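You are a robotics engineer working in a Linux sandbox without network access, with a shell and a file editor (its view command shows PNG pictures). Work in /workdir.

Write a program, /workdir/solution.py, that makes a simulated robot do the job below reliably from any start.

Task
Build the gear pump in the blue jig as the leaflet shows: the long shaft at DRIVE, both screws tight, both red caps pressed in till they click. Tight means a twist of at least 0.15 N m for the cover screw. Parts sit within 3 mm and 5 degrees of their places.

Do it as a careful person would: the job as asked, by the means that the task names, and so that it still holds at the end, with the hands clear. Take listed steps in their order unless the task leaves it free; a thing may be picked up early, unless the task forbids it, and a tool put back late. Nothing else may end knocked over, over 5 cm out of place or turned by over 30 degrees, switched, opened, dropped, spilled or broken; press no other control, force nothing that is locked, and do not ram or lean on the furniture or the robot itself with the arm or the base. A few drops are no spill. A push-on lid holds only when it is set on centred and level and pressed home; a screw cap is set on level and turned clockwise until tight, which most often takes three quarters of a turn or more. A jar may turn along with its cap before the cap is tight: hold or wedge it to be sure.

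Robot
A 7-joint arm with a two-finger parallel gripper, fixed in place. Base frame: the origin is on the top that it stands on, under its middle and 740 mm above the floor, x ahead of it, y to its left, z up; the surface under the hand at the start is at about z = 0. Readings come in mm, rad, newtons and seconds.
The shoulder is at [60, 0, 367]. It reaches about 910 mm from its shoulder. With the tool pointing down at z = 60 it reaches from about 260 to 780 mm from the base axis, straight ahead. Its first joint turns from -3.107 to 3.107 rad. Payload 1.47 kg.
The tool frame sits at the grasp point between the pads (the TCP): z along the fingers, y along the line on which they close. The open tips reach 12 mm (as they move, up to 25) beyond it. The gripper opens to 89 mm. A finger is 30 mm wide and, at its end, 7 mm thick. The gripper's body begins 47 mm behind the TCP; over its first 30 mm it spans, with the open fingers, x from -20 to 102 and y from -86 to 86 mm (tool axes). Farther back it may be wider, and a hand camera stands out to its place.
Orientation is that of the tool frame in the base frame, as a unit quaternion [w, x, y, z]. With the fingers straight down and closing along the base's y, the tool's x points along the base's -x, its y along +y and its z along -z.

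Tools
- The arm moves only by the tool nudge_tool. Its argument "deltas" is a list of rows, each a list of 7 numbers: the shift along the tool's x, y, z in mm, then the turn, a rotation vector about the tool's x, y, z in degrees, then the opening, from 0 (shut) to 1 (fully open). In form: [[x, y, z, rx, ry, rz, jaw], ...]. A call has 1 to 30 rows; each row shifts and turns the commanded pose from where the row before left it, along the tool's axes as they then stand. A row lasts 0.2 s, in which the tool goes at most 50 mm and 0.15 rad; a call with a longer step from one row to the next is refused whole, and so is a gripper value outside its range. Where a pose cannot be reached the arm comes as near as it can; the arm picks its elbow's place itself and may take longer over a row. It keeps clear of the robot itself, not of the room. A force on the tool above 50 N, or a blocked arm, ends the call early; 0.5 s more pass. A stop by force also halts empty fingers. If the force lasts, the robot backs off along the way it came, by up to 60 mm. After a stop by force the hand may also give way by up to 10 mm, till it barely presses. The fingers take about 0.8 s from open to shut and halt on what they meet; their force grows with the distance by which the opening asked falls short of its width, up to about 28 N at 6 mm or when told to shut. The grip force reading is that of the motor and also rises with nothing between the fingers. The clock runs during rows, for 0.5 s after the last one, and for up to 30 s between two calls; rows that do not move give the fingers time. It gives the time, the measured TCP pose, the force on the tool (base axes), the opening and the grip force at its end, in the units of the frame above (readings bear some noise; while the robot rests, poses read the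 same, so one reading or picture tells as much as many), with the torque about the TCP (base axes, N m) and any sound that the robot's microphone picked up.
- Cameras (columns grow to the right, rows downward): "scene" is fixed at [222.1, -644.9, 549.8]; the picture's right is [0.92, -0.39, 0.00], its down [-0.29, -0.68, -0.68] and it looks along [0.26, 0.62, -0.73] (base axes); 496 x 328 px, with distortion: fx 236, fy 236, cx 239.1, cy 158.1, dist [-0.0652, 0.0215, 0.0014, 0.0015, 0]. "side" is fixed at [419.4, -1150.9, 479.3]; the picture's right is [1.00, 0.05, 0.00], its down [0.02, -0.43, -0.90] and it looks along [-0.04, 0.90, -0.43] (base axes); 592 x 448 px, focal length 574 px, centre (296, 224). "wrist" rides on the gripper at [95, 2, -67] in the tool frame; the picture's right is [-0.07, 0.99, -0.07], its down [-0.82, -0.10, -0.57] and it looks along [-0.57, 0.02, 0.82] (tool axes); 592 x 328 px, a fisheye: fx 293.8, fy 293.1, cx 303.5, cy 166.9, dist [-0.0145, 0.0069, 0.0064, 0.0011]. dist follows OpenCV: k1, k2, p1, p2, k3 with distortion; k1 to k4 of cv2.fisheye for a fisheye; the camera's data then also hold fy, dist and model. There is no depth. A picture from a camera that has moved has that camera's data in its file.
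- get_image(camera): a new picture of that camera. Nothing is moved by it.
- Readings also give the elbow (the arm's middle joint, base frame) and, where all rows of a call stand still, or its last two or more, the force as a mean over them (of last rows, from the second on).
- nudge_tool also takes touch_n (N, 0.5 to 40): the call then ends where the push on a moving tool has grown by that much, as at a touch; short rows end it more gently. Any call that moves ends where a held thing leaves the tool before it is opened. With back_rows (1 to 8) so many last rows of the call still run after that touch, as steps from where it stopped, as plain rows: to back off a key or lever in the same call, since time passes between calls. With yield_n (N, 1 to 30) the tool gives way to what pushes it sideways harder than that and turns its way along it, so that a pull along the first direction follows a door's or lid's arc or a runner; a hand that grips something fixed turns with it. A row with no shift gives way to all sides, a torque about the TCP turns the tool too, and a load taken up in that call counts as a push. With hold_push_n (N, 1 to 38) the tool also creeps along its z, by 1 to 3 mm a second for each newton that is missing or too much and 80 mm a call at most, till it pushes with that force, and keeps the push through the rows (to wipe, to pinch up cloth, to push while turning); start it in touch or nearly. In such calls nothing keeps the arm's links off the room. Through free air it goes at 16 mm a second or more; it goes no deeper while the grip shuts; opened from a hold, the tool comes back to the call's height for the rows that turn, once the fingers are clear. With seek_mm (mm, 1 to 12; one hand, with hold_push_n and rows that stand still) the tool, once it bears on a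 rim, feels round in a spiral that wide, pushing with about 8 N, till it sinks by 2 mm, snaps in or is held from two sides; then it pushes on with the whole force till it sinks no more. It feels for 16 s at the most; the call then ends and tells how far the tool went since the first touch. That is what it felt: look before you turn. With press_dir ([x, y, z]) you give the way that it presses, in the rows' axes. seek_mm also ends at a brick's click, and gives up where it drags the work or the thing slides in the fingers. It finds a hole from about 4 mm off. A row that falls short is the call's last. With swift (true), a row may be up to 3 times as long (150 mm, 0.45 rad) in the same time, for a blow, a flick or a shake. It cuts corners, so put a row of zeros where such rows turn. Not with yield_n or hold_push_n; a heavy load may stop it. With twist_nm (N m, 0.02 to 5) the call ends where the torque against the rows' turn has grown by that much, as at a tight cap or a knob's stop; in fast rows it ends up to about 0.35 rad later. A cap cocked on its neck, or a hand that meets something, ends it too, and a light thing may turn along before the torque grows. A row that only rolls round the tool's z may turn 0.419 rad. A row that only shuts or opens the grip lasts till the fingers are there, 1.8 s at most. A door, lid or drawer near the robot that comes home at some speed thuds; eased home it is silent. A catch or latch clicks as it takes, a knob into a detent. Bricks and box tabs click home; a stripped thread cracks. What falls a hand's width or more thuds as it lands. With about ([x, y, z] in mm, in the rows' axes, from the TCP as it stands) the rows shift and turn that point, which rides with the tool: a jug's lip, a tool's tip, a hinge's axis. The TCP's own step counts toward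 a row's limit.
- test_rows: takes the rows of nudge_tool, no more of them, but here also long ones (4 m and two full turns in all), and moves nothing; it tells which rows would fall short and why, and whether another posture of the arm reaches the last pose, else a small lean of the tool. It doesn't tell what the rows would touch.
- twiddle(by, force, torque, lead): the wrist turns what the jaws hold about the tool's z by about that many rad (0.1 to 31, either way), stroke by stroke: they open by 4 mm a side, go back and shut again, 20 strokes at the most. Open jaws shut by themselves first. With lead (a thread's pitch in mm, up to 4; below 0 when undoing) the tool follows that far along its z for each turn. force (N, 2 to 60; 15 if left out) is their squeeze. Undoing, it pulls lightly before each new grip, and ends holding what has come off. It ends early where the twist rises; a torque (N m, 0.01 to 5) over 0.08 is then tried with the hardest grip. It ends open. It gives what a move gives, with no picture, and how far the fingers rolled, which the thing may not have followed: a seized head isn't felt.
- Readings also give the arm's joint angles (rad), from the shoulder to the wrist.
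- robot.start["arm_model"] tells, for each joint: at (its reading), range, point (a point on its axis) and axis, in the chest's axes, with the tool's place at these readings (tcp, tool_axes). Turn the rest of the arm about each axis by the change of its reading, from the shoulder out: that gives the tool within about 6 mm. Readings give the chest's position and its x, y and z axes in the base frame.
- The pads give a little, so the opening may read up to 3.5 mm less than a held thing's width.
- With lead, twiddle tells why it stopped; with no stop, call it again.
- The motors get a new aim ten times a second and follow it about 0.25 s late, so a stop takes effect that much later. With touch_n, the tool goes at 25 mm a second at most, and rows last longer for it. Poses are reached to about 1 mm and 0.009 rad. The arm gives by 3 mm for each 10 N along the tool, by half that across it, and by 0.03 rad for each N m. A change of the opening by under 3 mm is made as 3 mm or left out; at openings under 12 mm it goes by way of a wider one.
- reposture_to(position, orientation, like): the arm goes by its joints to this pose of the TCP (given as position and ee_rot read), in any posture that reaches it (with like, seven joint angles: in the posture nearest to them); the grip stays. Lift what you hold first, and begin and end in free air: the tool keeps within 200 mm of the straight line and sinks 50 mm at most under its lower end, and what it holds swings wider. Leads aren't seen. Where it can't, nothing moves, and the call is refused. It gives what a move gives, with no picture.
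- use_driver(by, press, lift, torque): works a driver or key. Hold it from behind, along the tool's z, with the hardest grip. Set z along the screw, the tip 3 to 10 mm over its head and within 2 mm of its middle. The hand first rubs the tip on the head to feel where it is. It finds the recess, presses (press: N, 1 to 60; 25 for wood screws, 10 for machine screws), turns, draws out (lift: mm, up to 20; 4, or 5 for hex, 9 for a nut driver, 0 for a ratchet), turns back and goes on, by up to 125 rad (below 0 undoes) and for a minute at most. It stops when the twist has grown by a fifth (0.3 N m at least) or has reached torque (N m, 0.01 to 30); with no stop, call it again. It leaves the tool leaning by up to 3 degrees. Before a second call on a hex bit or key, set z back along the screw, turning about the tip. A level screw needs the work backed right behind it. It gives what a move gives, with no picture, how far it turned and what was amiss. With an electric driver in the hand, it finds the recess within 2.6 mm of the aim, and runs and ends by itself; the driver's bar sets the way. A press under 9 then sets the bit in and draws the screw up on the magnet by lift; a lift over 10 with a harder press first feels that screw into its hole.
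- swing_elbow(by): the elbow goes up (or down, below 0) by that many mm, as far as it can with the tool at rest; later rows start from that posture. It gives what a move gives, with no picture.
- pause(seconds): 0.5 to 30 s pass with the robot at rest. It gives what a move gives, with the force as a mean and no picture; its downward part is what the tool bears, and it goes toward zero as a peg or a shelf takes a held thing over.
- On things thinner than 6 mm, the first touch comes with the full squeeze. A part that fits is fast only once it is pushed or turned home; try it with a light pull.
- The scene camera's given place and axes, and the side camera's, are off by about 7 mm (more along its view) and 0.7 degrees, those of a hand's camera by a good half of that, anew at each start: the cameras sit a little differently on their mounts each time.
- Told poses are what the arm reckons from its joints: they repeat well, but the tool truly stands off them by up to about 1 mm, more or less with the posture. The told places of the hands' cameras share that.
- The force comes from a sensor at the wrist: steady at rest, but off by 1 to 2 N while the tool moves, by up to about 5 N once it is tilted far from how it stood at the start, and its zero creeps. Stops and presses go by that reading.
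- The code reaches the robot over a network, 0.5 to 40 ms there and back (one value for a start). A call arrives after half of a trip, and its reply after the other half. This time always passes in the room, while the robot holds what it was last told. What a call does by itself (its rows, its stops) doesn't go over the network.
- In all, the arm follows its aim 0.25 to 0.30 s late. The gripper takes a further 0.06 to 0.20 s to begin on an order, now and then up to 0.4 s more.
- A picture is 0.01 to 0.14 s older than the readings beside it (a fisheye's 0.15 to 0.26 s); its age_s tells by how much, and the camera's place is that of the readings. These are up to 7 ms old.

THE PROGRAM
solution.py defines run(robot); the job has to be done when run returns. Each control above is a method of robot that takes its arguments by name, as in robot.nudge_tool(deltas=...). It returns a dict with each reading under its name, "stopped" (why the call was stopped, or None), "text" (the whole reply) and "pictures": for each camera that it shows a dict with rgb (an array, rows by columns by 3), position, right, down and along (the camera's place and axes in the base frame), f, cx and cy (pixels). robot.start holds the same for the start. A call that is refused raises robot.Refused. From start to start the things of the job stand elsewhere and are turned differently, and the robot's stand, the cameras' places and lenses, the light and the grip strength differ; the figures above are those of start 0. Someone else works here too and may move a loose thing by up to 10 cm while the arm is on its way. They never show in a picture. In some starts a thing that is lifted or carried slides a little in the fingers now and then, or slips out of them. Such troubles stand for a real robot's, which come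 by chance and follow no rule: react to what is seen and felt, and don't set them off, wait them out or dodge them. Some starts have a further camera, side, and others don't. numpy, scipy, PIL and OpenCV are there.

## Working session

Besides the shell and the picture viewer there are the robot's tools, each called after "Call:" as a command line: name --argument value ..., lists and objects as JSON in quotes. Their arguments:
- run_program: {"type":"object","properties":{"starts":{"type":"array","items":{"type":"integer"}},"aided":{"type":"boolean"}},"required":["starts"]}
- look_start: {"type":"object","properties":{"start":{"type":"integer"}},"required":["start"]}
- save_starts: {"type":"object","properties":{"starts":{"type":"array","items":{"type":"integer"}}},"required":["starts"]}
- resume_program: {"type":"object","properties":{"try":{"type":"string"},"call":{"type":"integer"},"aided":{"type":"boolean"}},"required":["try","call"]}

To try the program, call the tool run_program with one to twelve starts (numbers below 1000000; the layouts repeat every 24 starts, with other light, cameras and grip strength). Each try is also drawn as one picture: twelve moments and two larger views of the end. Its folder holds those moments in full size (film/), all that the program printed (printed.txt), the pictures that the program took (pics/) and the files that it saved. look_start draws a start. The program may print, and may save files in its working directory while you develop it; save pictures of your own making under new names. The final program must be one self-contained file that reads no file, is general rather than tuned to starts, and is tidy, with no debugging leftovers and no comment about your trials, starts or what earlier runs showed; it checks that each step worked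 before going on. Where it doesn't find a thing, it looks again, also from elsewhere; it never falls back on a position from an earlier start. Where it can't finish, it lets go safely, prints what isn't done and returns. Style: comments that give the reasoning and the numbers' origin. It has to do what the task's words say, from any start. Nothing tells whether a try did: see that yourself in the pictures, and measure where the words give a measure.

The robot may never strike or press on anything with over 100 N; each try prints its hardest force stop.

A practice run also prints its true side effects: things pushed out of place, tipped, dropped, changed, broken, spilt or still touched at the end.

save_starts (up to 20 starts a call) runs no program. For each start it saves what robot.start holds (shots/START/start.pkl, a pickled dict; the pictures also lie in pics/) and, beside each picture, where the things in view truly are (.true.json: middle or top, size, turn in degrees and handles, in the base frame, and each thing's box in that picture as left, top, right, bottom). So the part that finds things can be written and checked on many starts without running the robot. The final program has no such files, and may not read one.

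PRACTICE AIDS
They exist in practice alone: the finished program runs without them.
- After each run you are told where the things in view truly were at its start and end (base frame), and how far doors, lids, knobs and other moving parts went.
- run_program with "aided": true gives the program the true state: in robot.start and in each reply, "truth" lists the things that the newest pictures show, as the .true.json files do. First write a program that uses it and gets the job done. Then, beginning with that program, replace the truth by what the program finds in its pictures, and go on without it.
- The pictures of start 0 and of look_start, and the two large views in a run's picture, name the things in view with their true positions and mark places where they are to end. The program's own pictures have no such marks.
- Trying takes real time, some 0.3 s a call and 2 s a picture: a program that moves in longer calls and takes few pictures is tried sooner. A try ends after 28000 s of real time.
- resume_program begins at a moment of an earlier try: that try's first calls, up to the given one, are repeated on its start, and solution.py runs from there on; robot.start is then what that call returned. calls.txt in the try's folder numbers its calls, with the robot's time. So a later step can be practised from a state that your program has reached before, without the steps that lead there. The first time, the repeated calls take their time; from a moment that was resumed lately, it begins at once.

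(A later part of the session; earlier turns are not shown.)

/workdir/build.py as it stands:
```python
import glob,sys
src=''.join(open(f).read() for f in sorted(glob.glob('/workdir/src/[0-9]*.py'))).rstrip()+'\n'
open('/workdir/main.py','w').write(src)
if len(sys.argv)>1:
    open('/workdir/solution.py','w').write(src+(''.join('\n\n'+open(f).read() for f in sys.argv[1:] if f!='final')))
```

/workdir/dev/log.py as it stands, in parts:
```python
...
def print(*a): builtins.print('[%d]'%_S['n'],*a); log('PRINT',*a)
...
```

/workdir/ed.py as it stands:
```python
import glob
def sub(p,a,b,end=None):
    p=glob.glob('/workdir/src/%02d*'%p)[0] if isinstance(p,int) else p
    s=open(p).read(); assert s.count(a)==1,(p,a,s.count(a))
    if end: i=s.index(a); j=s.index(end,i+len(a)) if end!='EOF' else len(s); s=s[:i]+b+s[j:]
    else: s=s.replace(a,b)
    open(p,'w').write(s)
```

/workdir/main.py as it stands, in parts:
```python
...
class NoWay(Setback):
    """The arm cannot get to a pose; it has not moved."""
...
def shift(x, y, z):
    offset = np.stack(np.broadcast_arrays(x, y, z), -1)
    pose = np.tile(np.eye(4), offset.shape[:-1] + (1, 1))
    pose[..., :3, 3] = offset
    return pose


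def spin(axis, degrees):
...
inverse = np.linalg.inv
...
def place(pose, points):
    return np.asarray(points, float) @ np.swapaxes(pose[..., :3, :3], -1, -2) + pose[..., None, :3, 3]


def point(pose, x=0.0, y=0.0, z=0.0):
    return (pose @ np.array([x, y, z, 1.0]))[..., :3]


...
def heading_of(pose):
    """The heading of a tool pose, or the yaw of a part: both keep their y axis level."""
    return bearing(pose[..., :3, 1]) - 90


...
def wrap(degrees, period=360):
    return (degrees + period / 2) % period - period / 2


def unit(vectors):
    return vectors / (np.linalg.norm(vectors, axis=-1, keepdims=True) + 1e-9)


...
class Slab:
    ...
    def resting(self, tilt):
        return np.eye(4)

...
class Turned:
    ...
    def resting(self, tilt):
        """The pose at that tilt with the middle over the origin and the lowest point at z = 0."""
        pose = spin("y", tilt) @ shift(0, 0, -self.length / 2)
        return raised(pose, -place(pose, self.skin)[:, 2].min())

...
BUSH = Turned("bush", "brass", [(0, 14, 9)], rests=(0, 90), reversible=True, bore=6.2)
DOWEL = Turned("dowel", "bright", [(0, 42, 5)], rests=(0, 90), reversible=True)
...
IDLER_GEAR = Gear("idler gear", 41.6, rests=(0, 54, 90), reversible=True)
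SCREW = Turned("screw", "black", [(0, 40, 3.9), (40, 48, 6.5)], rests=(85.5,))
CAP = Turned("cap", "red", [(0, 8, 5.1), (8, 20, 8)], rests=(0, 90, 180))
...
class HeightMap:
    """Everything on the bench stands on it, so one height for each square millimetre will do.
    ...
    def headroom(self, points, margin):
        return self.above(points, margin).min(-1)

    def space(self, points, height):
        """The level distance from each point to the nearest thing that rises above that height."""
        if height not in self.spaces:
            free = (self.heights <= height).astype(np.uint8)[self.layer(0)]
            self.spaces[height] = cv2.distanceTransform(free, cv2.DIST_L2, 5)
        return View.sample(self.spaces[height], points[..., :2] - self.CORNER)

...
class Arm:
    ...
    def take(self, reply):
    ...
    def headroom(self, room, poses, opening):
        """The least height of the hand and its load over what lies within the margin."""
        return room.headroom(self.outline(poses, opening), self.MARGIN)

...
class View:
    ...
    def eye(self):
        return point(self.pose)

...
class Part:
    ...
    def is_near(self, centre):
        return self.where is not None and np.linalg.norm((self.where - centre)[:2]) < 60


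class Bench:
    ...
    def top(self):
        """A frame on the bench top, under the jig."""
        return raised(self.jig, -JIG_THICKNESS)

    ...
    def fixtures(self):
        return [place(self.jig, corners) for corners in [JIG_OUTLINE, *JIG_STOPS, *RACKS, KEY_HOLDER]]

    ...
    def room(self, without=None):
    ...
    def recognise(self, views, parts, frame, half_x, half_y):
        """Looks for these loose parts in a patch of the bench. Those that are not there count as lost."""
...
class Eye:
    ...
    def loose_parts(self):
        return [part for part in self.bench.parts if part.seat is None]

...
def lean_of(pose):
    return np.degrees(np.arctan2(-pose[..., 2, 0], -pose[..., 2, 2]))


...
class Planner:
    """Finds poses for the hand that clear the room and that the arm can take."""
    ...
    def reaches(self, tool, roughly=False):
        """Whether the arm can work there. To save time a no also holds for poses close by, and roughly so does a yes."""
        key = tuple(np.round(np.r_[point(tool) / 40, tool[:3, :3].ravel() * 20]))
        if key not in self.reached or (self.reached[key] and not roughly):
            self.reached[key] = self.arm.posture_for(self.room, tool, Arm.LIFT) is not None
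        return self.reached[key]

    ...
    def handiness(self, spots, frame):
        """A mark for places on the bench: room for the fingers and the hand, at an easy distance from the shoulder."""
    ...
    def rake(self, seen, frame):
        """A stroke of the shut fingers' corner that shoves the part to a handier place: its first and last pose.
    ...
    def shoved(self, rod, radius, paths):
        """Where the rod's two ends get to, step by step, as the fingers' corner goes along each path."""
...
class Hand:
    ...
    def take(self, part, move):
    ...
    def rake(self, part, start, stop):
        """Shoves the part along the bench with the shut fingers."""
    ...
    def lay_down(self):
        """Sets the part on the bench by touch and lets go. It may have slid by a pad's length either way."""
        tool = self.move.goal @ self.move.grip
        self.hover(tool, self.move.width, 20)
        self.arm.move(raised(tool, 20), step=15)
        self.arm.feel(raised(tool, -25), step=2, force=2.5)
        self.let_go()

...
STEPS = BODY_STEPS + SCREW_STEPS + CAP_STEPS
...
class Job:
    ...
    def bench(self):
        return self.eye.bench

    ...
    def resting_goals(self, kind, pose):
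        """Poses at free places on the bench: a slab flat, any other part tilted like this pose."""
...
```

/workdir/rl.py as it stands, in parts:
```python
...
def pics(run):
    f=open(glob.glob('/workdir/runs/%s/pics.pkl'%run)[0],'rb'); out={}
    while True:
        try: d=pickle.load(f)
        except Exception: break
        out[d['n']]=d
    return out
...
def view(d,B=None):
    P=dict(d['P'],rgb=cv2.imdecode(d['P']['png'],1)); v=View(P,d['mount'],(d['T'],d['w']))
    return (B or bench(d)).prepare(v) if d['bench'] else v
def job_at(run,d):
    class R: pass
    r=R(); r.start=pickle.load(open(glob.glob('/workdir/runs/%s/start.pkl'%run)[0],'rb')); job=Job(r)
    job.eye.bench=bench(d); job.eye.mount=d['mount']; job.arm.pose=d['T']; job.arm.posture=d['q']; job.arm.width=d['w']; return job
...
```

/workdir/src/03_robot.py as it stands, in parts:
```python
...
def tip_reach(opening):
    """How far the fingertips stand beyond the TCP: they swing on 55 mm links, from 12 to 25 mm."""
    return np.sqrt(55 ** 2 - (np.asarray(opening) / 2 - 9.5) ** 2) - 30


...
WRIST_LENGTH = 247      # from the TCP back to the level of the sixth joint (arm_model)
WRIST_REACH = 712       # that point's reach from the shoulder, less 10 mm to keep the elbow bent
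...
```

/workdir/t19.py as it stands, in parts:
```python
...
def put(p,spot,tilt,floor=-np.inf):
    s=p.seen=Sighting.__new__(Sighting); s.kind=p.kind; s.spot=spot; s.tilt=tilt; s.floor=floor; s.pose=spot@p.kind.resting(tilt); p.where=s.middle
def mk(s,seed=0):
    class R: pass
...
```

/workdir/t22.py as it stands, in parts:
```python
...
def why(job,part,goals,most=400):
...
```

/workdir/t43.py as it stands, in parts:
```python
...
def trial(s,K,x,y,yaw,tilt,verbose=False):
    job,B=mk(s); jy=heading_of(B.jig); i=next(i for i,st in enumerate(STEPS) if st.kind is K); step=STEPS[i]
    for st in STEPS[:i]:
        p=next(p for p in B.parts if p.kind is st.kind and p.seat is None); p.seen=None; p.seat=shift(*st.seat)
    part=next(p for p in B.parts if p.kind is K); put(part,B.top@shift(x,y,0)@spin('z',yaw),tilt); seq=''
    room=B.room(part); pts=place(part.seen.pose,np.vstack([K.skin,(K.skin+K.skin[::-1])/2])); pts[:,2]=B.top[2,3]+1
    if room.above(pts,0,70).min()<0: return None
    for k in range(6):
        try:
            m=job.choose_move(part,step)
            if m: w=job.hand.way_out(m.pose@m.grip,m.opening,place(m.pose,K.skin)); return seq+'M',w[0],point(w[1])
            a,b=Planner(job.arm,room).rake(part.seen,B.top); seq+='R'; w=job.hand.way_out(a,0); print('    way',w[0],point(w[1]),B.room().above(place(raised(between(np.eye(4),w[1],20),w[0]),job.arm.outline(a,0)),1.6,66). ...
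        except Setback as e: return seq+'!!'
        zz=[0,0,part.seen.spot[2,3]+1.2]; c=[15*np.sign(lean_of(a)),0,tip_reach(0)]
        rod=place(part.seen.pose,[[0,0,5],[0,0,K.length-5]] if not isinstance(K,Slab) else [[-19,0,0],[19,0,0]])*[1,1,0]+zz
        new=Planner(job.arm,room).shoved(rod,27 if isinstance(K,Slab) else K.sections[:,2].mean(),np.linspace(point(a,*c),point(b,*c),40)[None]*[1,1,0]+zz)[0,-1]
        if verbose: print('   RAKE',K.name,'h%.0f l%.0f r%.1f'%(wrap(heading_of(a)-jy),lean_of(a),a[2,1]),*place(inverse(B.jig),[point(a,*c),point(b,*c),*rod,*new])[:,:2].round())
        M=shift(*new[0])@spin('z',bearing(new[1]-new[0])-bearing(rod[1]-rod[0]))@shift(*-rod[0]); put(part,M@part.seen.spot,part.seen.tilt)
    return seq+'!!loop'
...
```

View /workdir/v/a.png

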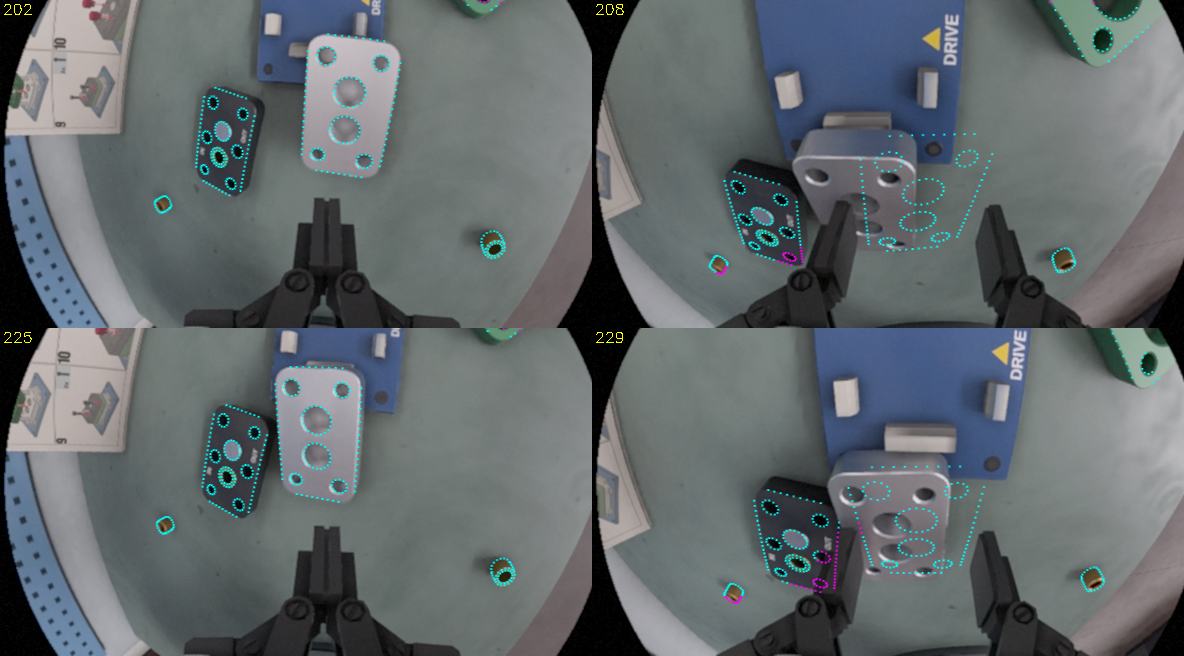

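```bash
cd /workdir && W=200 ./lg 044_start56 203 208;  W=200 ./lg 044_start56 226 229; W=200 ./lg 044_start56 142 147; sed -n 60,150p src/03_robot.py
```

```text
 203 321.3 fit/advance/take/approach/hover/travel/cross [-96.4 -28.8 43.2] F [-0.5 -1.5 4.7] T -0.04 0.00 -0.02 w 0.0 
 204 322.3 fit/advance/take/approach/hover/travel [-99.2 -28.1 38.5] F [-0.9 0.5 2.4] T 0.03 -0.02 0.04 w 64.0 
 205 323.3 fit/advance/take/approach/settle [-98.5 -28.6 42.] F [0. -0.1 0.4] T -0.01 0.02 0.00 w 63.6 
 206 324.2 fit/advance/take/approach/settle [-97.1 -29.5 41.] F [0.1 0.1 0.2] T -0.03 0.04 0.00 w 63.6 
 208 325.0 fit/advance/take/check_still_there/picture PIC
 226 353.1 fit/advance/take/approach/hover/travel/cross [-105.7 -0.8 41.7] F [0. -0.2 0.] T 0.02 0.01 -0.01 w 0.0 
 227 354.1 fit/advance/take/approach/hover/travel [-105.5 -0.9 41.6] F [0. -0.2 0.1] T 0.02 0.01 0.00 w 57.6 
 229 354.8 fit/advance/take/check_still_there/picture PIC
 142 230.6 fit/advance/take/approach/hover/travel/cross [-81.6 -18.9 49.1] F [0.2 0. 0.1] T -0.01 0.03 0.00 w 0.0 
 143 231.5 fit/advance/take/approach/hover/travel [-80.7 -18. 49.5] F [0.2 0.1 0.2] T -0.03 0.03 0.00 w 64.0 
 144 232.5 fit/advance/take/approach/settle [-80.7 -18.8 48.6] F [0.2 -0.1 0.2] T 0.00 0.04 0.00 w 64.0 
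 145 233.5 fit/advance/take/approach/settle [-81.8 -19. 49.6] F [0.4 -0.1 0.] T 0.00 0.08 0.00 w 64.0 
 147 234.2 fit/advance/take/check_still_there/picture PIC
        points, axes = [], []
        for angle, centre, axis, skew in zip(angles.T, self.points, self.axes, self.skews):
            points.append(point(pose, *centre))
            axes.append(pose[:, :3, :3] @ axis)
            step = np.tile(np.eye(4), (len(angles), 1, 1))
            angle = angle[:, None, None]
            step[:, :3, :3] += np.sin(angle) * skew + (1 - np.cos(angle)) * (skew @ skew)
            step[:, :3, 3] = centre - step[:, :3, :3] @ centre
            pose = pose @ step
        return pose @ self.tool, np.stack(points, 1), np.stack(axes, 1)

    def follow(self, goals, postures, rounds=25):
        """Damped least squares from the given postures. Also tells which ones got there."""
        postures = np.array(np.atleast_2d(postures), float)
        scale = 300     # mm that count as much as one rad
        for left in range(rounds, 0, -1):
            pose, points, axes = self.forward(postures)
            turn = goals[..., :3, :3] @ np.swapaxes(pose[:, :3, :3], 1, 2)
            error = np.c_[(goals[..., :3, 3] - pose[:, :3, 3]) / scale,
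                          Rotation.from_matrix(turn).as_rotvec()][..., None]
            columns = np.concatenate([np.cross(axes, pose[:, None, :3, 3] - points) / scale, axes], 2)
            jacobian = np.swapaxes(columns, 1, 2)
            # The spare joint keeps the elbow up; the last rounds only close the error.
            drift = np.zeros(postures.shape + (1,))
            drift[:, 2, 0] = -0.3 * postures[:, 2] * (left > 10)
            gain = columns @ inverse(jacobian @ columns + 1e-3 * np.eye(6))
            step = (gain @ (error - jacobian @ drift) + drift)[..., 0]
            step *= np.minimum(1, 0.4 / (np.abs(step).max(1, keepdims=True) + 1e-9))
            postures = np.clip(postures + step, self.low + self.SPARE, self.high - self.SPARE)
        return postures, np.linalg.norm(error[..., 0], axis=1) * scale < 1

    def solve(self, goal):
        """Postures that reach the goal, the plainest first."""
        base = np.radians(bearing(point(goal, z=-WRIST_LENGTH) - self.shoulder))
        seeds = [[base, 0.3, 0, 1.8, forearm, 1.2, roll] for forearm in (-1, 0, 1) for roll in (-2, 0, 2)]
        postures, there = self.follow(goal, seeds, 40)
        postures = postures[there & (np.abs(postures[:, 2]) < 0.6)]
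        return postures[np.argsort(np.abs(postures[:, [2, 4, 6]]) @ [1, 0.3, 0.1])]

    def forearm_points(self, postures):
        """The underside of the wrist and the forearm, a tube of 58 mm radius."""
        joints = self.forward(postures)[1]
        share = np.linspace(0, 1, 7)[:, None]
        centres = np.concatenate([joints[:, 5:6] + share * (joints[:, 3:4] - joints[:, 5:6]),
                                  (joints[:, 5:6] + joints[:, 6:7]) / 2], 1)
        bowl = np.vstack([circle(0, 0, -10, 57, 8), circle(0, 0, -45, 37, 8), [[0, 0, -58]]])
        return (centres[:, :, None] + bowl).reshape(len(joints), -1, 3)


# The robot's own stand, as measured in pictures: a plate, the height from which it overhangs its
# round foot, a post on it and the arm's first link.
STAND_PLATE = rectangle(-140, 139, -131, 220, 102)
OVERHANG = 70
STAND = [STAND_PLATE, circle(0, 0, 103, 120), circle(-105, 175, 900, 50), circle(60, 0, 420, 70)]


class HeightMap:
    """Everything on the bench stands on it, so one height for each square millimetre will do.

    An obstacle is a set of points: their hull in plan, as high as the highest of them. A pose that
    clears the map can also be reached and left straight from above, unless a height is given below
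    which things may go in under the stand's plate. Things not yet found may stand up to the unseen height.
    """
    CORNER = np.array([-500, -1100])
    SIZE = (2200, 1700)

    def __init__(self, table, obstacles, under=-np.inf, unseen=-np.inf):
        self.table, self.under, self.unseen = table, under, unseen
        self.obstacles = sorted(obstacles, key=lambda points: points[:, 2].max())
        self.heights = np.array([table] + [points[:, 2].max() for points in self.obstacles])
        self.layers, self.spaces = {}, {}

    def layer(self, margin):
        """The number of the height in each cell, with every obstacle grown sideways by the margin."""
        if margin not in self.layers:
            self.layers[margin] = np.zeros(self.SIZE, np.uint8)
            rim = circle(0, 0, 0, max(margin - 0.5, 0), 12)[:, :2]      # drawing adds half a cell
            for number, points in enumerate(self.obstacles, 1):
                grown = (points[:, None, :2] + rim - self.CORNER).reshape(-1, 2)
                hull = cv2.convexHull(np.round(grown * 16).astype(np.int32))
                cv2.fillConvexPoly(self.layers[margin], hull, number, shift=4)
        return self.layers[margin]

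    def above(self, points, margin, under=-np.inf):
        cells = np.round(points[..., :2] - self.CORNER).astype(np.int32)
        rows, columns = cells[..., 1].clip(0, self.SIZE[0] - 1), cells[..., 0].clip(0, self.SIZE[1] - 1)
        heights = self.heights[self.layer(margin)[rows, columns]]
        sheltered = (heights == STAND_PLATE[0, 2]) & (points[..., 2] < max(self.under, under))
        return points[..., 2] - np.where(sheltered, self.table, heights)

    def headroom(self, points, margin):
```

```bash
cd /workdir && cat > t55.py <<'E'
from rl import *
import t22
np.set_printoptions(precision=1, suppress=True, linewidth=200)
run='044_start57'; D=pics(run)
for a,b in ((604,608),(620,624)):
    a=max(n for n in D if n<b)
    job=job_at(run,D[b]); B=job.bench; jy=heading_of(B.jig)
    part=min((p for p in B.parts if p.kind is SCREW),key=lambda p: np.linalg.norm(p.where-point(B.jig,330,-30)) if p.seen else 50)
    B.recognise([view(D[a],B),view(D[b],B)],[part],B.top@shift(330,-30,0),100,100); s=part.seen
    print(b,place(inverse(B.jig)@s.pose,[[0,0,0],[0,0,48]]).ravel(),'shoulder',point(inverse(B.jig),*job.arm.chain.shoulder),WRIST_REACH,WRIST_LENGTH)
    t22.why(job,part,job.resting_goals(SCREW,s.pose),4000)
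    try:
        x,y=Planner(job.arm,B.room(part)).rake(s,B.top); c=[15*np.sign(lean_of(x)),0,tip_reach(0)]
        print('   RAKE h%.0f l%.0f r%.1f'%(wrap(heading_of(x)-jy),lean_of(x),x[2,1]),*place(inverse(B.jig),[point(x,*c),point(y,*c)])[:,:2].round())
    except Setback as e: print(e)
E
python3 t55.py; sed -n 1,45p src/03_robot.py
```

```text
608 [335.4 -54.6  -6.1 328.3  -7.3  -2.3] shoulder [-471.8  -13.1  358.3] 712 247
   RAKE h177 l-40 r0.0 [352. -46.] [330. -54.]
624 [320.6 -54.8  -6.1 327.2  -7.4  -2.3] shoulder [-471.8  -13.1  358.3] 712 247
the fingers can neither take the part nor shove it
# ---------------------------------------------------------------------------------------------
# The robot's shape and the room around it
# ---------------------------------------------------------------------------------------------

def tip_reach(opening):
    """How far the fingertips stand beyond the TCP: they swing on 55 mm links, from 12 to 25 mm."""
    return np.sqrt(55 ** 2 - (np.asarray(opening) / 2 - 9.5) ** 2) - 30


def both_sides(*blocks):
    points = np.vstack(blocks)
    return np.vstack([points, points * [1, -1, 1]])


def finger_points(opening):
    """The fingers in the tool frame: 30 wide, 7 thick at the end and 13 farther up, first along a rib."""
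    inner, tip = opening / 2, tip_reach(opening)
    return both_sides(block((-15, 15), (inner, inner + 7), (tip - 7, tip), 4),
                      block((-8, 8), (inner + 10, inner + 13), (tip - 8, tip - 8), 4),
                      block((-15, 15), (inner, inner + 13), (tip - 35, tip - 14), 7))


# Gripper body, connector box, camera with its bracket, and wrist, as measured in side pictures.
HAND_BODY = np.vstack([block((-27, 27), (-50, 50), (-47, -75), 14),
                       block((-37, 37), (-52, 52), (-90, -150), 18),
                       block((-55, -30), (-20, 20), (-85, -125), 13),
                       block((75, 110), (-18, 18), (-62, -105), 12),
                       block((40, 70), (-10, 10), (-95, -135), 15)]
                      + [circle(0, 0, z, 47, 14) for z in range(-165, -290, -20)])
WRIST_LENGTH = 247      # from the TCP back to the level of the sixth joint (arm_model)
WRIST_REACH = 712       # that point's reach from the shoulder, less 10 mm to keep the elbow bent


def body_points(opening):
    inner, tip = opening / 2, tip_reach(opening)
    return np.vstack([HAND_BODY,
                      both_sides(block((-18, 18), (inner + 2, inner + 18), (tip - 52, tip - 38), 12),
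                                 block((-15, 15), (inner + 18, inner + 44), (-65, tip - 58), 14))])


class Chain:
    """Kinematics of the arm, from robot.start["arm_model"]. Works on stacks of postures."""
    SPARE = np.array([0.08, 0.08, 0.08, 0.16, 0.08, 0.08, 0.08])    # the robot shuns the joints' ends, most the elbow's

    def __init__(self, start, tool):
```

```bash
cd /workdir && cat t19.py | head -50; cat par; nproc; cat > t56.py <<'E'
"""random hard places near the racks"""
from t43 import *
import io,contextlib
for s in map(int,sys.argv[1:]):
    rng=np.random.default_rng(s); out=[]; job,B=mk(s); R=HeightMap(B.top[2,3],B.fixtures()); n=0
    while n<6:
        K,tilt=[(SCREW,85.5),(SCREW,85.5),(DOWEL,90),(CAP,90),(BUSH,90)][rng.integers(5)]
        x,y,yaw=rng.integers(-90,350),rng.integers(-150,110),rng.integers(360)
        pts=place(B.top@shift(x,y,0)@spin('z',yaw)@K.resting(tilt),np.vstack([K.skin,(K.skin+K.skin[::-1])/2]))
        if not 0.3<R.space(pts,B.top[2,3]+1).min()<5: continue
        with contextlib.redirect_stdout(io.StringIO()): r=trial(s,K,x,y,yaw,tilt)
        if r is None: continue
        n+=1; r=r if isinstance(r,str) else r[0]
        out.append(r if '!' not in r else '%s(%s %d %d %d)'%(r,K.name,x,y,yaw))
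    print(s,' '.join(out),flush=True)
E
time ./par t56.py 0 1 2 4 5 6 7 8 9 10 11 12 13 14 15 16 17 18 19 20 22 23
```

```text
"""planner test on benches made from the truth; args: start[:seed]"""
from rl import *
import json,os
def truth(s):
    out={}
    for f in glob.glob('/workdir/shots/%d/pics/*.true.json'%s):
        d=json.load(open(f))
        for t in (d if isinstance(d,list) else d['things']): out[t['name'],tuple(t['centre'])]=t
    return list(out.values())
def put(p,spot,tilt,floor=-np.inf):
    s=p.seen=Sighting.__new__(Sighting); s.kind=p.kind; s.spot=spot; s.tilt=tilt; s.floor=floor; s.pose=spot@p.kind.resting(tilt); p.where=s.middle
def mk(s,seed=0):
    class R: pass
    r=R(); r.start=pickle.load(open('/workdir/shots/%d/start.pkl'%s,'rb')); job=Job(r); T=truth(s); rng=np.random.default_rng(seed*100+s)
    ds=[t for t in T if t['name']=='pump dowel' and t['tilt']<5]; yaw=ds[0]['yaw']; ds.sort(key=lambda t:np.dot(t['centre'],point(spin('z',yaw),1)))
    jig=shift(*ds[0]['centre'])@spin('z',yaw)@shift(-159,20,-15); top=raised(jig,-10)
    L=[t for t in T if t['name']=='leaflet']; L=shift(*L[0]['centre'][:2],top[2,3])@spin('z',L[0]['yaw'])@shift(0,-94.5,0) if L else top@shift(60,215,0)
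    B=job.eye.bench=Bench(jig,L); put(B.key,jig@shift(310,75,-6)@spin('z',90),0,jig[2,3]+40)
    for t in T:
        K=NAMES.get(t['name']); p=next((p for p in B.parts if p.kind is K and not p.seen),None)
        if not p: continue
        c=np.array(t['centre']); tilt=min(K.rests,key=lambda x:min(abs(x-t['tilt']),abs(180-x-t['tilt']) if K.reversible else 999))
        h=[h for h in B.holes(K) if np.linalg.norm((point(h[0])-c)[:2])<4]
        if h and tilt==0 or h and K is SCREW: put(p,h[0][0],0,h[0][1]); continue
        off={SCREW:107*rng.choice([-1,1]),CAP:180}.get(K,90*rng.choice([-1,1])) if tilt%180 else 0
        put(p,shift(*c[:2],top[2,3])@spin('z',t['yaw']+off),tilt)
    for p in B.parts[:-1]:
        if p.seen and p.seen.floor>-np.inf: continue
        base=p.seen.spot if p.seen else top@shift(150,-60,0); tilt=p.seen.tilt if p.seen else p.kind.rests[-1]
        if seed and len(p.kind.rests)>1 and rng.random()<.4 and p.kind is not BUSH: tilt=rng.choice(p.kind.rests)
        room=B.room(p); old=p.seen
        for k in range(300):
            a=(40 if seed or not old else k/5); put(p,shift(*rng.uniform(-a,a,2),0)@base@spin('z',rng.uniform(-1,1)*(180 if seed else k*2)),tilt)
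            pts=place(p.seen.pose,np.vstack([p.kind.skin,(p.kind.skin+p.kind.skin[::-1])/2])); pts[:,2]=top[2,3]+1
            if room.headroom(pts,4 if seed else 0)>0 and np.linalg.norm((p.where-job.arm.chain.shoulder)[:2])<825: break
        else: p.seen=old
    return job,B
def from_run(run):
    D=pics(run); d=next(d for d in D.values() if 'find/' in d['tag']); job=job_at(run,d); return job,job.bench
def trip(job,room,tool,w,least):
    arm=job.arm; goal=raised(tool,max(least,12-arm.headroom(room,tool,w))); q=arm.posture_for(room,tool,70)
    if q is None: q=arm.posture_for(room,goal)
    else:
        q,ok=arm.chain.follow(goal,q); q=q[0]
        if not ok[0]: print("   hover short",untwist(inverse(arm.chain.forward(q)[0][0])@goal).round(1),q.round(2))
    if q is None: raise NoWay('hover unreachable')
    job.last=(room,goal,q,w); arm.route(room,goal,q,w); arm.pose,arm.posture=goal,q
def test(arg,verbose):
    job,B=from_run(arg) if '_' in arg else mk(*map(int,arg.split(':'))); jy=heading_of(B.jig); out=[]; t0=time.time(); JP=lambda p:point(inverse(B.jig),*p)[:2].round().astype(int)
    for step in STEPS:
#!/bin/bash
# par script args... : splits the args over two processes
s=$1; shift; a=(); b=(); i=0
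for x in "$@"; do if (( i++ % 2 )); then b+=($x); else a+=($x); fi; done
export OMP_NUM_THREADS=1 OPENBLAS_NUM_THREADS=1
python3 $s "${a[@]}" > v/o1.txt 2>&1 & python3 $s "${b[@]}" > v/o2.txt 2>&1; wait; cat v/o1.txt v/o2.txt
2
0 M RM M M RM M
2 M M RRR!!(screw 298 14 201) M M M
5 M RM M M M M
7 M M M RM M M
9 M M M M M M
11 M M M RM M M
13 M RM M M M M
15 M M M M RM RM
17 RM M M RM M RM
19 M M M M M M
22 M M M M M M
1 M RM M M M RR!!(screw 205 19 304)
4 M RM RM !!(dowel 271 31 227) M M
6 M M M M M M
8 M M M M M M
10 M M M M M M
12 M M M M RM M
14 RR!!(screw 275 19 129) M M M M M
16 M M M M M RM
18 M M M RM RM M
20 M M M M M RM
23 M M !!(screw 337 103 170) M M M
real	2m15.797s
user	4m26.146s
sys	0m1.385s
```

```bash
cd /workdir && cat > e7.py <<'E'
from ed import sub
sub(8,'''            # An end that meets a wall slides along it.
            space = self.room.space(rods[:, :, None] + around, rod[0, 2])
            rods = rods + unit(space @ around) * np.clip(radius - space.mean(2, keepdims=True), 0, 1.5)
''','''            # Where the rod meets a wall, it slides along it.
            space = self.room.space((self.ALONG_ROD @ rods)[:, :, None] + around, rod[0, 2])
            sunk = np.clip(radius - space.mean(2, keepdims=True), 0, 1.5)
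            rods = rods + self.ALONG_ROD.T @ (unit(space @ around) * sunk) / np.maximum(1, self.ALONG_ROD.T @ (sunk > 0))
''')
sub(8,'''        middles = rods[:, :, :1] + np.linspace(0, 1, 5)[:, None] * (rods[:, :, 1:] - rods[:, :, :1])
        unhindered = self.low.headroom(middles, round(radius - 2)) > 0
''','''        unhindered = self.low.headroom(self.ALONG_ROD @ rods, round(radius - 2)) > 0
''')
sub(8,'''        gains = (self.handiness(rods, frame) - self.handiness(rod, frame)).mean(-1)
''','''        # Where it lies now it cannot be taken, so any other place is worth a little.
        gains = (self.handiness(rods, frame) - self.handiness(rod, frame)
                 + np.minimum(np.linalg.norm(rods - rod, axis=-1), 25) / 4).mean(-1)
''')
sub(8,'''# room on either side of a finger, and its cost
''','''# room on either side of a finger, and its cost
    ALONG_ROD = np.linspace([1, 0], [0, 1], 9)      # points along a rod, as shares of its two ends
''')
sub(8,'''        raise NoWay("the fingers can neither take the part nor shove it")''','''        self.arm.snags.clear()      # with nothing else left, the grips that failed get another chance
        raise NoWay("the fingers can neither take the part nor shove it")''')
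E
PYTHONPATH=. python3 e7.py && python3 build.py dev/log.py && python3 t55.py && time ./par t56.py 0 1 2 4 5 6 7 8 9 10 11 12 13 14 15 16 17 18 19 20 22 23
```

```text
608 [335.4 -54.6  -6.1 328.3  -7.3  -2.3] shoulder [-471.8  -13.1  358.3] 712 247
   RAKE h177 l-40 r0.0 [352. -46.] [327. -55.]
624 [320.6 -54.8  -6.1 327.2  -7.4  -2.3] shoulder [-471.8  -13.1  358.3] 712 247
   RAKE h-165 l-55 r0.0 [373. -52.] [329. -52.]
0 M RM M M RM M
2 M M RRR!!(screw 298 14 201) M M M
5 M RM M M M M
7 M M M RM M M
9 M M M M M M
11 M M M RM M M
13 M RM M M M M
15 M M M M RM RM
17 RM M M RM M RM
19 M M M M M M
22 M M M M M M
1 M !!(screw 217 51 46) M M M RR!!(screw 205 19 304)
4 M RM RM !!(dowel 271 31 227) M M
6 M M M M M M
8 M M M M M M
10 M M M M M M
12 M M M M RM M
14 RRR!!(screw 275 19 129) M M M M M
16 M M M M M RM
18 M M M RM RM M
20 M M M M M RM
23 M M !!(screw 337 103 170) M M M
real	2m37.895s
user	4m52.754s
sys	0m1.166s
```

```bash
cd /workdir && cat > t57.py <<'E'
from rl import *
np.set_printoptions(precision=1, suppress=True, linewidth=200)
run='044_start57'; D=pics(run); b=624; a=620
job=job_at(run,D[b]); B=job.bench; jy=heading_of(B.jig)
part=min((p for p in B.parts if p.kind is SCREW),key=lambda p: np.linalg.norm(p.where-point(B.jig,330,-30)) if p.seen else 50)
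B.recognise([view(D[a],B),view(D[b],B)],[part],B.top@shift(330,-30,0),100,100); s=part.seen
def tr(f,e,x):
    if f.f_code.co_name!='rake': return
    def loc(f,e,x):
        if e=='return': globals()['L']=dict(f.f_locals)
        return loc
    return loc
sys.settrace(tr); P=Planner(job.arm,B.room(part)); P.rake(s,B.top); sys.settrace(None)
g=(L['gains']*np.cumprod(L['unhindered']|~L['moved'],1)).max(1)
print([(round(wrap(L['way'][k]-jy)),round(L['aside'][k]),round(g[k])) for k in L['promising'][:90:3]])
for c,x,y in sorted(L['options'],key=lambda o:o[0])[:25]:
    q=[15*np.sign(lean_of(x)),0,tip_reach(0)]
    print('%.1f h%.0f l%.0f r%.1f'%(c,wrap(heading_of(x)-jy),lean_of(x),x[2,1]),*place(inverse(B.jig),[point(x,*q),point(y,*q)])[:,:2].round(),P.reaches(x),P.reaches(y))
E
python3 t57.py
```

```text
[(-100, 0, 69), (-70, 10, 37), (-60, 10, 27), (-50, 16, 20), (-80, 5, 16), (-110, 0, 14), (-40, 0, 13), (-30, 16, 9), (-120, -10, 9), (-30, 0, 8), (-30, -5, 7), (-120, -5, 7), (-20, 10, 6), (-10, 21, 4), (-160, 16, 4), (0, 10, 3), (-170, 21, 3), (-180, 21, 3), (-160, 0, 2), (-140, -10, 2), (30, 10, 2), (-30, -10, 2), (-60, 21, 2), (-80, 0, 2), (-170, 10, 1), (-180, 16, 1), (130, 0, 1), (-140, -21, 1), (-110, -10, 1), (100, -5, 1)]
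0.8 h-165 l-40 r0.0 [377. -34.] [328. -52.] False True
1.6 h177 l-40 r0.0 [369. -60.] [328. -53.] False True
1.8 h177 l-40 r0.0 [373. -52.] [329. -52.] False True
3.3 h-165 l-55 r0.0 [373. -52.] [329. -52.] True True
3.5 h-165 l-55 r0.0 [369. -60.] [328. -53.] True True
3.7 h-165 l-40 r0.0 [369. -60.] [328. -53.] False True
3.7 h159 l-40 r-0.3 [377. -34.] [328. -52.] False True
4.1 h-165 l-40 r0.0 [376. -43.] [330. -51.] False True
4.1 h-165 l-40 r0.0 [373. -52.] [329. -52.] False True
4.8 h141 l-40 r-0.3 [377. -34.] [328. -52.] False True
5.0 h177 l-40 r-0.3 [377. -34.] [328. -52.] False True
5.5 h-165 l-55 r-0.3 [377. -34.] [328. -52.] False True
6.6 h-147 l-55 r0.0 [369. -60.] [328. -53.] False True
7.1 h159 l-40 r-0.3 [376. -43.] [330. -51.] False True
7.4 h159 l-40 r-0.3 [373. -52.] [329. -52.] False True
7.5 h-165 l-55 r-0.3 [375. -29.] [331. -45.] False True
7.6 h159 l-40 r-0.3 [369. -60.] [328. -53.] False True
7.8 h141 l-40 r-0.3 [373. -52.] [329. -52.] False True
7.9 h141 l-40 r-0.3 [376. -43.] [330. -51.] False True
8.0 h141 l-40 r-0.3 [369. -60.] [328. -53.] False True
8.0 h177 l-40 r-0.3 [369. -60.] [328. -53.] False True
8.0 h159 l-40 r-0.3 [377. -25.] [329. -53.] False True
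8.2 h123 l-25 r-0.5 [377. -34.] [328. -52.] False True
8.4 h177 l-40 r-0.3 [376. -43.] [330. -51.] False True
8.4 h177 l-40 r-0.3 [373. -52.] [329. -52.] False True
```

```bash
cd /workdir && cat > e7.py <<'E'
from ed import sub
sub(8,'''        # Where it lies now it cannot be taken, so any other place is worth a little.
''','''        gains = (self.handiness(rods, frame) - self.handiness(rod, frame)).mean(-1)
        # Where it lies now it cannot be taken, so any other place is worth a little.
        gains = np.maximum(gains, gains / 20) + np.minimum(np.linalg.norm(rods - rod, axis=-1).mean(-1), 15) / 4
''',end='        moved = np.abs(rods - rod)')
sub(8,'''.max(1))[:90]''','''.max(1))[:160]''')
sub(8,'''if won.max() > 2:''','''if won.max() > 1:''')
E
PYTHONPATH=. python3 e7.py && python3 build.py dev/log.py && sed -i 's/for k in range(6):/for k in range(10):/' t43.py && python3 t55.py && cat > t58.py <<'E'
from t43 import *
A=[(2,SCREW,298,14,201,85.5),(1,SCREW,217,51,46,85.5),(1,SCREW,205,19,304,85.5),(4,DOWEL,271,31,227,90),(14,SCREW,275,19,129,85.5),(23,SCREW,337,103,170,85.5),(9,SCREW,332,-31,98.5,85.5),(14,SCREW,383,53,70,85.5),(17,SCREW,228.2,-77,168,85.5),(1,IDLER_GEAR,266,-58,42,90)]
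for i in sys.argv[1:]:
    a=A[int(i)]; t=time.time(); r=trial(*a,True); print(i,a[0],a[2:],r if not r or isinstance(r,str) else r[0],'%.0fs'%(time.time()-t))
E
./par t58.py 0 1 2 3 4 5 6 7 8 9 | grep -v way
```

```text
608 [335.4 -54.6  -6.1 328.3  -7.3  -2.3] shoulder [-471.8  -13.1  358.3] 712 247
   RAKE h177 l-40 r0.0 [352. -46.] [327. -55.]
624 [320.6 -54.8  -6.1 327.2  -7.4  -2.3] shoulder [-471.8  -13.1  358.3] 712 247
   RAKE h177 l-40 r0.0 [275. -52.] [336. -52.]
   RAKE screw h69 l15 r0.0 [279.  23.] [303.  19.] [316.  21.] [280.   7.] [320.  11.] [284.   0.]
   RAKE screw h-148 l-25 r0.0 [351.  11.] [325.  11.] [320.  11.] [284.   0.] [313.  13.] [278.   0.]
   RAKE screw h-166 l-25 r-0.3 [345.  17.] [321.  17.] [313.  13.] [278.   0.] [310.  15.] [275.   0.]
   RAKE screw h86 l15 r-0.3 [341.  16.] [298.   8.] [310.  15.] [275.   0.] [296.  22.] [265.   1.]
   RAKE screw h69 l15 r0.0 [268.  24.] [286.  14.] [296.  22.] [265.   1.] [317.  16.] [283.   0.]
   RAKE screw h-148 l-25 r0.0 [349.   5.] [323.   9.] [317.  16.] [283.  -0.] [315.  18.] [281.  -0.]
   RAKE screw h-166 l-25 r-0.3 [346.  22.] [320.  18.] [315.  18.] [281.  -0.] [308.  19.] [275.   0.]
0 2 (298, 14, 201, 85.5) RRRRRRR!! 20s
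   RAKE screw h-87 l-12 r0.0 [237.   3.] [211.   7.] [194.  35.] [216.   3.] [198.  41.] [199.   3.]
   RAKE screw h-176 l-25 r0.0 [248.  11.] [207.  11.] [198.  41.] [199.   3.] [200.  41.] [194.   3.]
   RAKE screw h-176 l-25 r0.0 [248.  20.] [207.  35.] [200.  41.] [194.   3.] [196.  43.] [197.   5.]
   RAKE screw h-176 l-25 r0.0 [247.  22.] [206.  15.] [196.  43.] [197.   5.] [198.  42.] [194.   4.]
2 1 (205, 19, 304, 85.5) RRRR!! 20s
   RAKE screw h-146 l-40 r0.0 [301.  19.] [204.  19.] [287.   4.] [263.  34.] [194.   0.] [189.  38.]
   RAKE screw h177 l-25 r0.0 [241.  12.] [194.  29.] [194.   0.] [189.  38.] [190.   5.] [180.  42.]
   RAKE screw h178 l-12 r0.0 [236.  31.] [190.  39.] [190.   5.] [180.  42.] [192.  11.] [176.  45.]
   RAKE screw h178 l-40 r0.0 [237.  34.] [199.  12.] [192.  11.] [176.  45.] [189.   8.] [184.  46.]
   RAKE screw h178 l-12 r-0.3 [233.  46.] [193.  39.] [189.   8.] [184.  46.] [190.   9.] [179.  46.]
   RAKE screw h178 l-12 r-0.3 [236.  25.] [189.  42.] [190.   9.] [179.  45.] [194.  11.] [176.  45.]
   RAKE screw h178 l-12 r0.0 [234.  12.] [199.  12.] [194.  11.] [176.  44.] [188.  12.] [182.  49.]
   RAKE screw h179 l-12 r0.0 [233.  15.] [192.  39.] [188.  12.] [182.  49.] [189.  13.] [178.  49.]
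4 14 (275, 19, 129, 85.5) RRRRRRRR!! 69s
6 9 (332, -31, 98.5, 85.5) None 0s
   RAKE screw h-112 l-12 r0.5 [277. -82.] [148. -82.] [247. -81.] [210. -73.] [141. -72.] [171. -49.]
8 17 (228.2, -77, 168, 85.5) RM 4s
1 1 (217, 51, 46, 85.5) !! 5s
3 4 (271, 31, 227, 90) !! 4s
   RAKE screw h-135 l-12 r0.7 [371. 103.] [354. 103.] [356. 100.] [318. 106.] [344.  98.] [307. 109.]
   RAKE screw h-135 l-12 r0.7 [375. 107.] [349. 102.] [344.  98.] [307. 109.] [338.  99.] [302. 111.]
5 23 (337, 103, 170, 85.5) RR!! 7s
   RAKE screw h-143 l-55 r-0.3 [358.  49.] [375.  52.] [377.  35.] [389.  71.] [383.  36.] [393.  72.]
   RAKE screw h109 l15 r-0.5 [369.  31.] [379.  36.] [383.  36.] [393.  72.] [391.  37.] [394.  75.]
7 14 (383, 53, 70, 85.5) RR!! 5s
   RAKE idler gear h174 l-12 r0.0 [298. -54.] [186. -54.] [254. -69.] [278. -47.] [179. -74.] [164. -46.]
9 1 (266, -58, 42, 90) RM 5s
```

```bash
cd /workdir && cat > t59.py <<'E'
from t43 import *
import t22
print([(s,int(np.linalg.norm((point(B.jig,190,25)-job.arm.chain.shoulder)[:2]))) for s in range(24) if s not in (3,21) for job,B in [mk(s)]])
for s,x,y,yaw in ((14,183.5,31,107),(1,198.5,22,-88)):
    job,B=mk(s); K=SCREW
    for st in STEPS[:9]:
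        p=next(p for p in B.parts if p.kind is st.kind and p.seat is None); p.seen=None; p.seat=shift(*st.seat)
    part=next(p for p in B.parts if p.kind is K); put(part,B.top@shift(x,y,0)@spin('z',yaw),85.5)
    print(s,'shoulder',point(inverse(B.jig),*job.arm.chain.shoulder),[(p.kind.name,point(inverse(B.jig),*p.where)) for p in B.parts if p.seen]); t22.why(job,part,job.resting_goals(SCREW,part.seen.pose),4000)
E
python3 t59.py
```

```text
[(0, 619), (1, 599), (2, 603), (4, 635), (5, 544), (6, 608), (7, 681), (8, 582), (9, 662), (10, 593), (11, 609), (12, 622), (13, 552), (14, 617), (15, 594), (16, 603), (17, 687), (18, 581), (19, 535), (20, 582), (22, 555), (23, 590)]
14 shoulder [-428.   28.  365.] [('screw', array([184.,  31.,  -4.])), ('cap', array([131., 115.,  -2.])), ('screw', array([394.,  11.,  -4.])), ('cap', array([174.,  23.,  -2.])), ('hex key', array([310.,  75.,  52.]))]
1 shoulder [-409.   -2.  365.] [('screw', array([198.,  22.,  -4.])), ('cap', array([140.,  29.,  -2.])), ('screw', array([ 358., -108.,   -4.])), ('cap', array([181.,  23.,  -2.])), ('hex key', array([310.,  75.,  52.]))]
```

```bash
cd /workdir && cat > e7.py <<'E'
from ed import sub
sub(10,'''        if not move:
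            return self.hand.rake(part, *Planner(self.arm, self.bench.room(part)).rake(part.seen, self.bench.top))
''','''        if not move:
            return self.make_room(part)
''')
sub(10,'''    def clear_hand(self):''','''    def make_room(self, part):
        """For a part that the fingers cannot get round: a close neighbour is laid elsewhere, or else the part is shoved."""
        for other in self.eye.loose_parts():
            if other is not part and other.seen and other.seen.floor == -np.inf and other.is_near(part.where):
                goals = self.resting_goals(other.kind, other.seen.pose)
                move = Planner(self.arm, self.bench.room(other)).move(other.seen, goals)
                if move:
                    self.hand.take(other, move)
                    return self.hand.lay_down()
        self.hand.rake(part, *Planner(self.arm, self.bench.room(part)).rake(part.seen, self.bench.top))

    def clear_hand(self):''')
E
PYTHONPATH=. python3 e7.py && python3 build.py dev/log.py && time ./par t19.py 0 1 2 4 5 6 7 8 9 10 11 12 13 14 15 16 17 18 19 20 22 23 | cut -c1-170; cat dev/x4.py; cat dev/cands.txt
```

```text
0 6s 
2 18s 
5 9s 
7 6s 
9 8s idler gear T54[ 317 -118] a45 LUS
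11 7s 
13 7s 
15 7s 
17 13s screw T86[228 -77] a165 RLS
19 7s 
22 8s cap T90[119   0] a-40 LPS
1 11s cap T90[140  29] a158 LPS
4 21s 
6 8s 
8 25s cap T90[115  51] a-26 LPS
10 8s 
12 11s screw T86[355  28] a9 RLS
14 11s 
16 8s 
18 20s 
20 7s 
23 8s 
import glob
def _pics(run):
    f=open('/workdir/runs/%s/pics.pkl'%run,'rb')
    while True:
        try: d=pickle.load(f)
        except Exception: return
        yield d
def run(robot):
    p=np.array(robot.start['position'])
    best=min(((np.linalg.norm(point(d['T'])-p),r,d['n']) for r in open('/workdir/dev/cands.txt').read().split() for d in _pics(r)))
    print('resume',best); d=next(d for d in _pics(best[1]) if d['n']==best[2]); _S['n']=d['n']
    spy=Spy(robot); spy.start=pickle.load(open('/workdir/runs/%s/start.pkl'%best[1],'rb')); pickle.dump(spy.start,open('start.pkl','wb'))
    job=Job(spy); a=job.arm; a.take(robot.start); a.opening=a.width if a.width>1 else 0
    b=d['bench']; B=job.eye.bench=Bench(b['jig'],b['leaflet']); B.pump=b['pump']; job.eye.mount=d['mount']
    job.eye.shut_view=View(dict(d['P'],rgb=cv2.imdecode(d['P']['png'],1)),d['mount'],(d['T'],d['w']))
    for p,(n,s,seat) in zip(B.parts,b['parts']):
        p.seat=seat
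        if s:
            p.seen=Sighting.__new__(Sighting); p.seen.kind=p.kind; p.seen.pose,p.seen.spot,p.seen.tilt,p.seen.floor=s; p.where=p.seen.middle
        if seat is not None:
            step=min((s for s in STEPS if s.kind is p.kind),key=lambda s:np.linalg.norm(point(seat)-s.seat)); job.placed[step]=p
            if p.kind is not SCREW: job.done.add(step)
    old=job.fit; had=set(job.placed)
    job.fit=lambda step: None if step in had else old(step)
    job.eye.set_up=lambda: None
    _S['cap']=robot.start['time']+CAP_S
    if ONLY_KEY: had|=set(CAP_STEPS)
    try:
        try: job.build(); print('built')
        except CannotFinish as e: print('STOP',e)
        job.retire()
    except Exception: print(''.join(l for l in traceback.format_exc().splitlines(True) if '^^' not in l and '~~' not in l)[-700:])
ONLY_KEY=True; CAP_S=200
041_start41
real	2m18.812s
user	3m53.603s
sys	0m0.800s
```

```bash
cd /workdir && echo 044_start56 > dev/cands.txt && sed -i 's/CAP_S=200/CAP_S=150/' dev/x4.py && python3 build.py dev/log.py dev/x4.py && W=120 ./lg 044_start56 126 129
```

```text
 126 206.4 fit/find/close_views/travel/cross [-46.1 -29.6 90.5] F [0.1 -0.1 0.2] T 0.02 0.03 0.00 w 0.0 
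 127 207.3 fit/find/close_views/travel [-46.2 -29.4 90.4] F [0.4 -0.2 0.2] T 0.03 0.07 0.00 w 0.0 
 129 208.1 fit/find/close_views/picture PIC
```

Call:
resume_program --try "044_start56" --call 128

```text
start 56: the program ran to its end; ended at 360 s after 85 calls; force stops 0; side effects: none; picture: runs/045_start56/film.png
truly, at the start (base frame, mm): pump end plate middle [222.0, -197.0, -1.0], turned -44.0 degrees; pump housing middle [276.0, -376.0, -1.0], turned 88.0 degrees; drive gear middle [303.0, -505.0, 24.0], turned 34.0 degrees; idler gear middle [439.0, -597.0, 11.0], turned 116.0 degrees; pump cover middle [311.0, -122.0, -1.0], turned -60.0 degrees; bearing bush middle [105.0, -250.0, -3.0], turned 117.0 degrees; pump dowel middle [436.0, -401.0, 15.0], turned -47.0 degrees; bearing bush middle [328.0, 29.0, -3.0], turned -42.0 degrees; pump dowel middle [466.0, -434.0, 15.0], turned -47.0 degrees; cover screw middle [352.0, -578.0, -5.0], turned -154.0 degrees; cover screw middle [506.0, -597.0, -5.0], turned 131.0 degrees; port cap middle [458.0, -319.0, -2.0], turned 118.0 degrees; port cap middle [506.0, -381.0, -2.0], turned 118.0 degrees; yellow hex key middle [608.0, -448.0, 52.0], turned -47.0 degrees
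truly, at the end (base frame, mm): pump end plate middle [343.0, -271.0, 9.0], turned -47.0 degrees; pump housing middle [276.0, -376.0, -1.0], turned 88.0 degrees; drive gear middle [303.0, -505.0, 24.0], turned 34.0 degrees; idler gear middle [439.0, -597.0, 11.0], turned 116.0 degrees; pump cover middle [311.0, -122.0, -1.0], turned -60.0 degrees; bearing bush middle [105.0, -250.0, -3.0], turned 117.0 degrees; pump dowel middle [436.0, -401.0, 15.0], turned -47.0 degrees; bearing bush middle [328.0, 29.0, -3.0], turned -42.0 degrees; pump dowel middle [466.0, -434.0, 15.0], turned -47.0 degrees; cover screw middle [352.0, -578.0, -5.0], turned -154.0 degrees; cover screw middle [506.0, -597.0, -5.0], turned 131.0 degrees; port cap middle [458.0, -319.0, -2.0], turned 118.0 degrees; port cap middle [506.0, -381.0, -2.0], turned 118.0 degrees
[0] resume (np.float64(0.17320508075687788), '044_start56', 129)
[215] 564, in find
    views = self.close_views(centre + [0, 0, 5], bench.room(target))
  File "solution.py", line 1610, in close_views
    views += filter(None, [self.visit(self.bench.room(), poses, costs)])
  File "solution.py", line 1403, in visit
    self.arm.travel(room, poses[k], 0)
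  File "solution.py", line 702, in travel
    self.move(*[across[-1]] * bool(short), goal)
  File "solution.py", line 578, in move
    return self.run(rows, **options)
  File "solution.py", line 553, in run
    self.take(self.robot.nudge_tool(deltas=rows[first:first + 30], **options))
  File "solution.py", line 2622, in call
    if _S['t']>_S.get('cap',3400): raise RuntimeError('time cap')
RuntimeError: time cap
```

```bash
cd /workdir && ./ev 045_start56 | cut -c1-170
```

```text
 0 0.0 PRINT resume (np.float64(0.17320508075687788), '044_start56', 129)
 180 280.5 RECOGNISE 13 views 31s end plate [-80.6 -17.6 10.3] T16 ev8.4; housing [32.1 -120.7 -1.] T0 ev15.0; cover [-130.4 77.3 -2.] T0 ev13.3; driv
 188 322.3 RECOGNISE 2 views 2s end plate [-80.4 -17.5 11.2] T16 ev9.5
 188 322.3 MOVE end plate 0s seat=(0, 0, 0) pick h177 l-9 place h-180 l7 w54.0 open64.0 short-0.0 [-1.5 0. 10.1] [0. 0. 0.]
 205 346.9 LOWERED end plate calls 5 off [-0.2 -0.3 -0.3 -0.1 0. 0.1]
 210 354.4 TAMP end plate 0.0
 213 357.0 PUMP True [-0.1 -0.6 -1.1 0.1] slid [0. -0.6] q 0.81
 215 360.1 PRINT 564, in find
```

```bash
cd /workdir && python3 build.py dev/log.py
```

```text
(no output)
```

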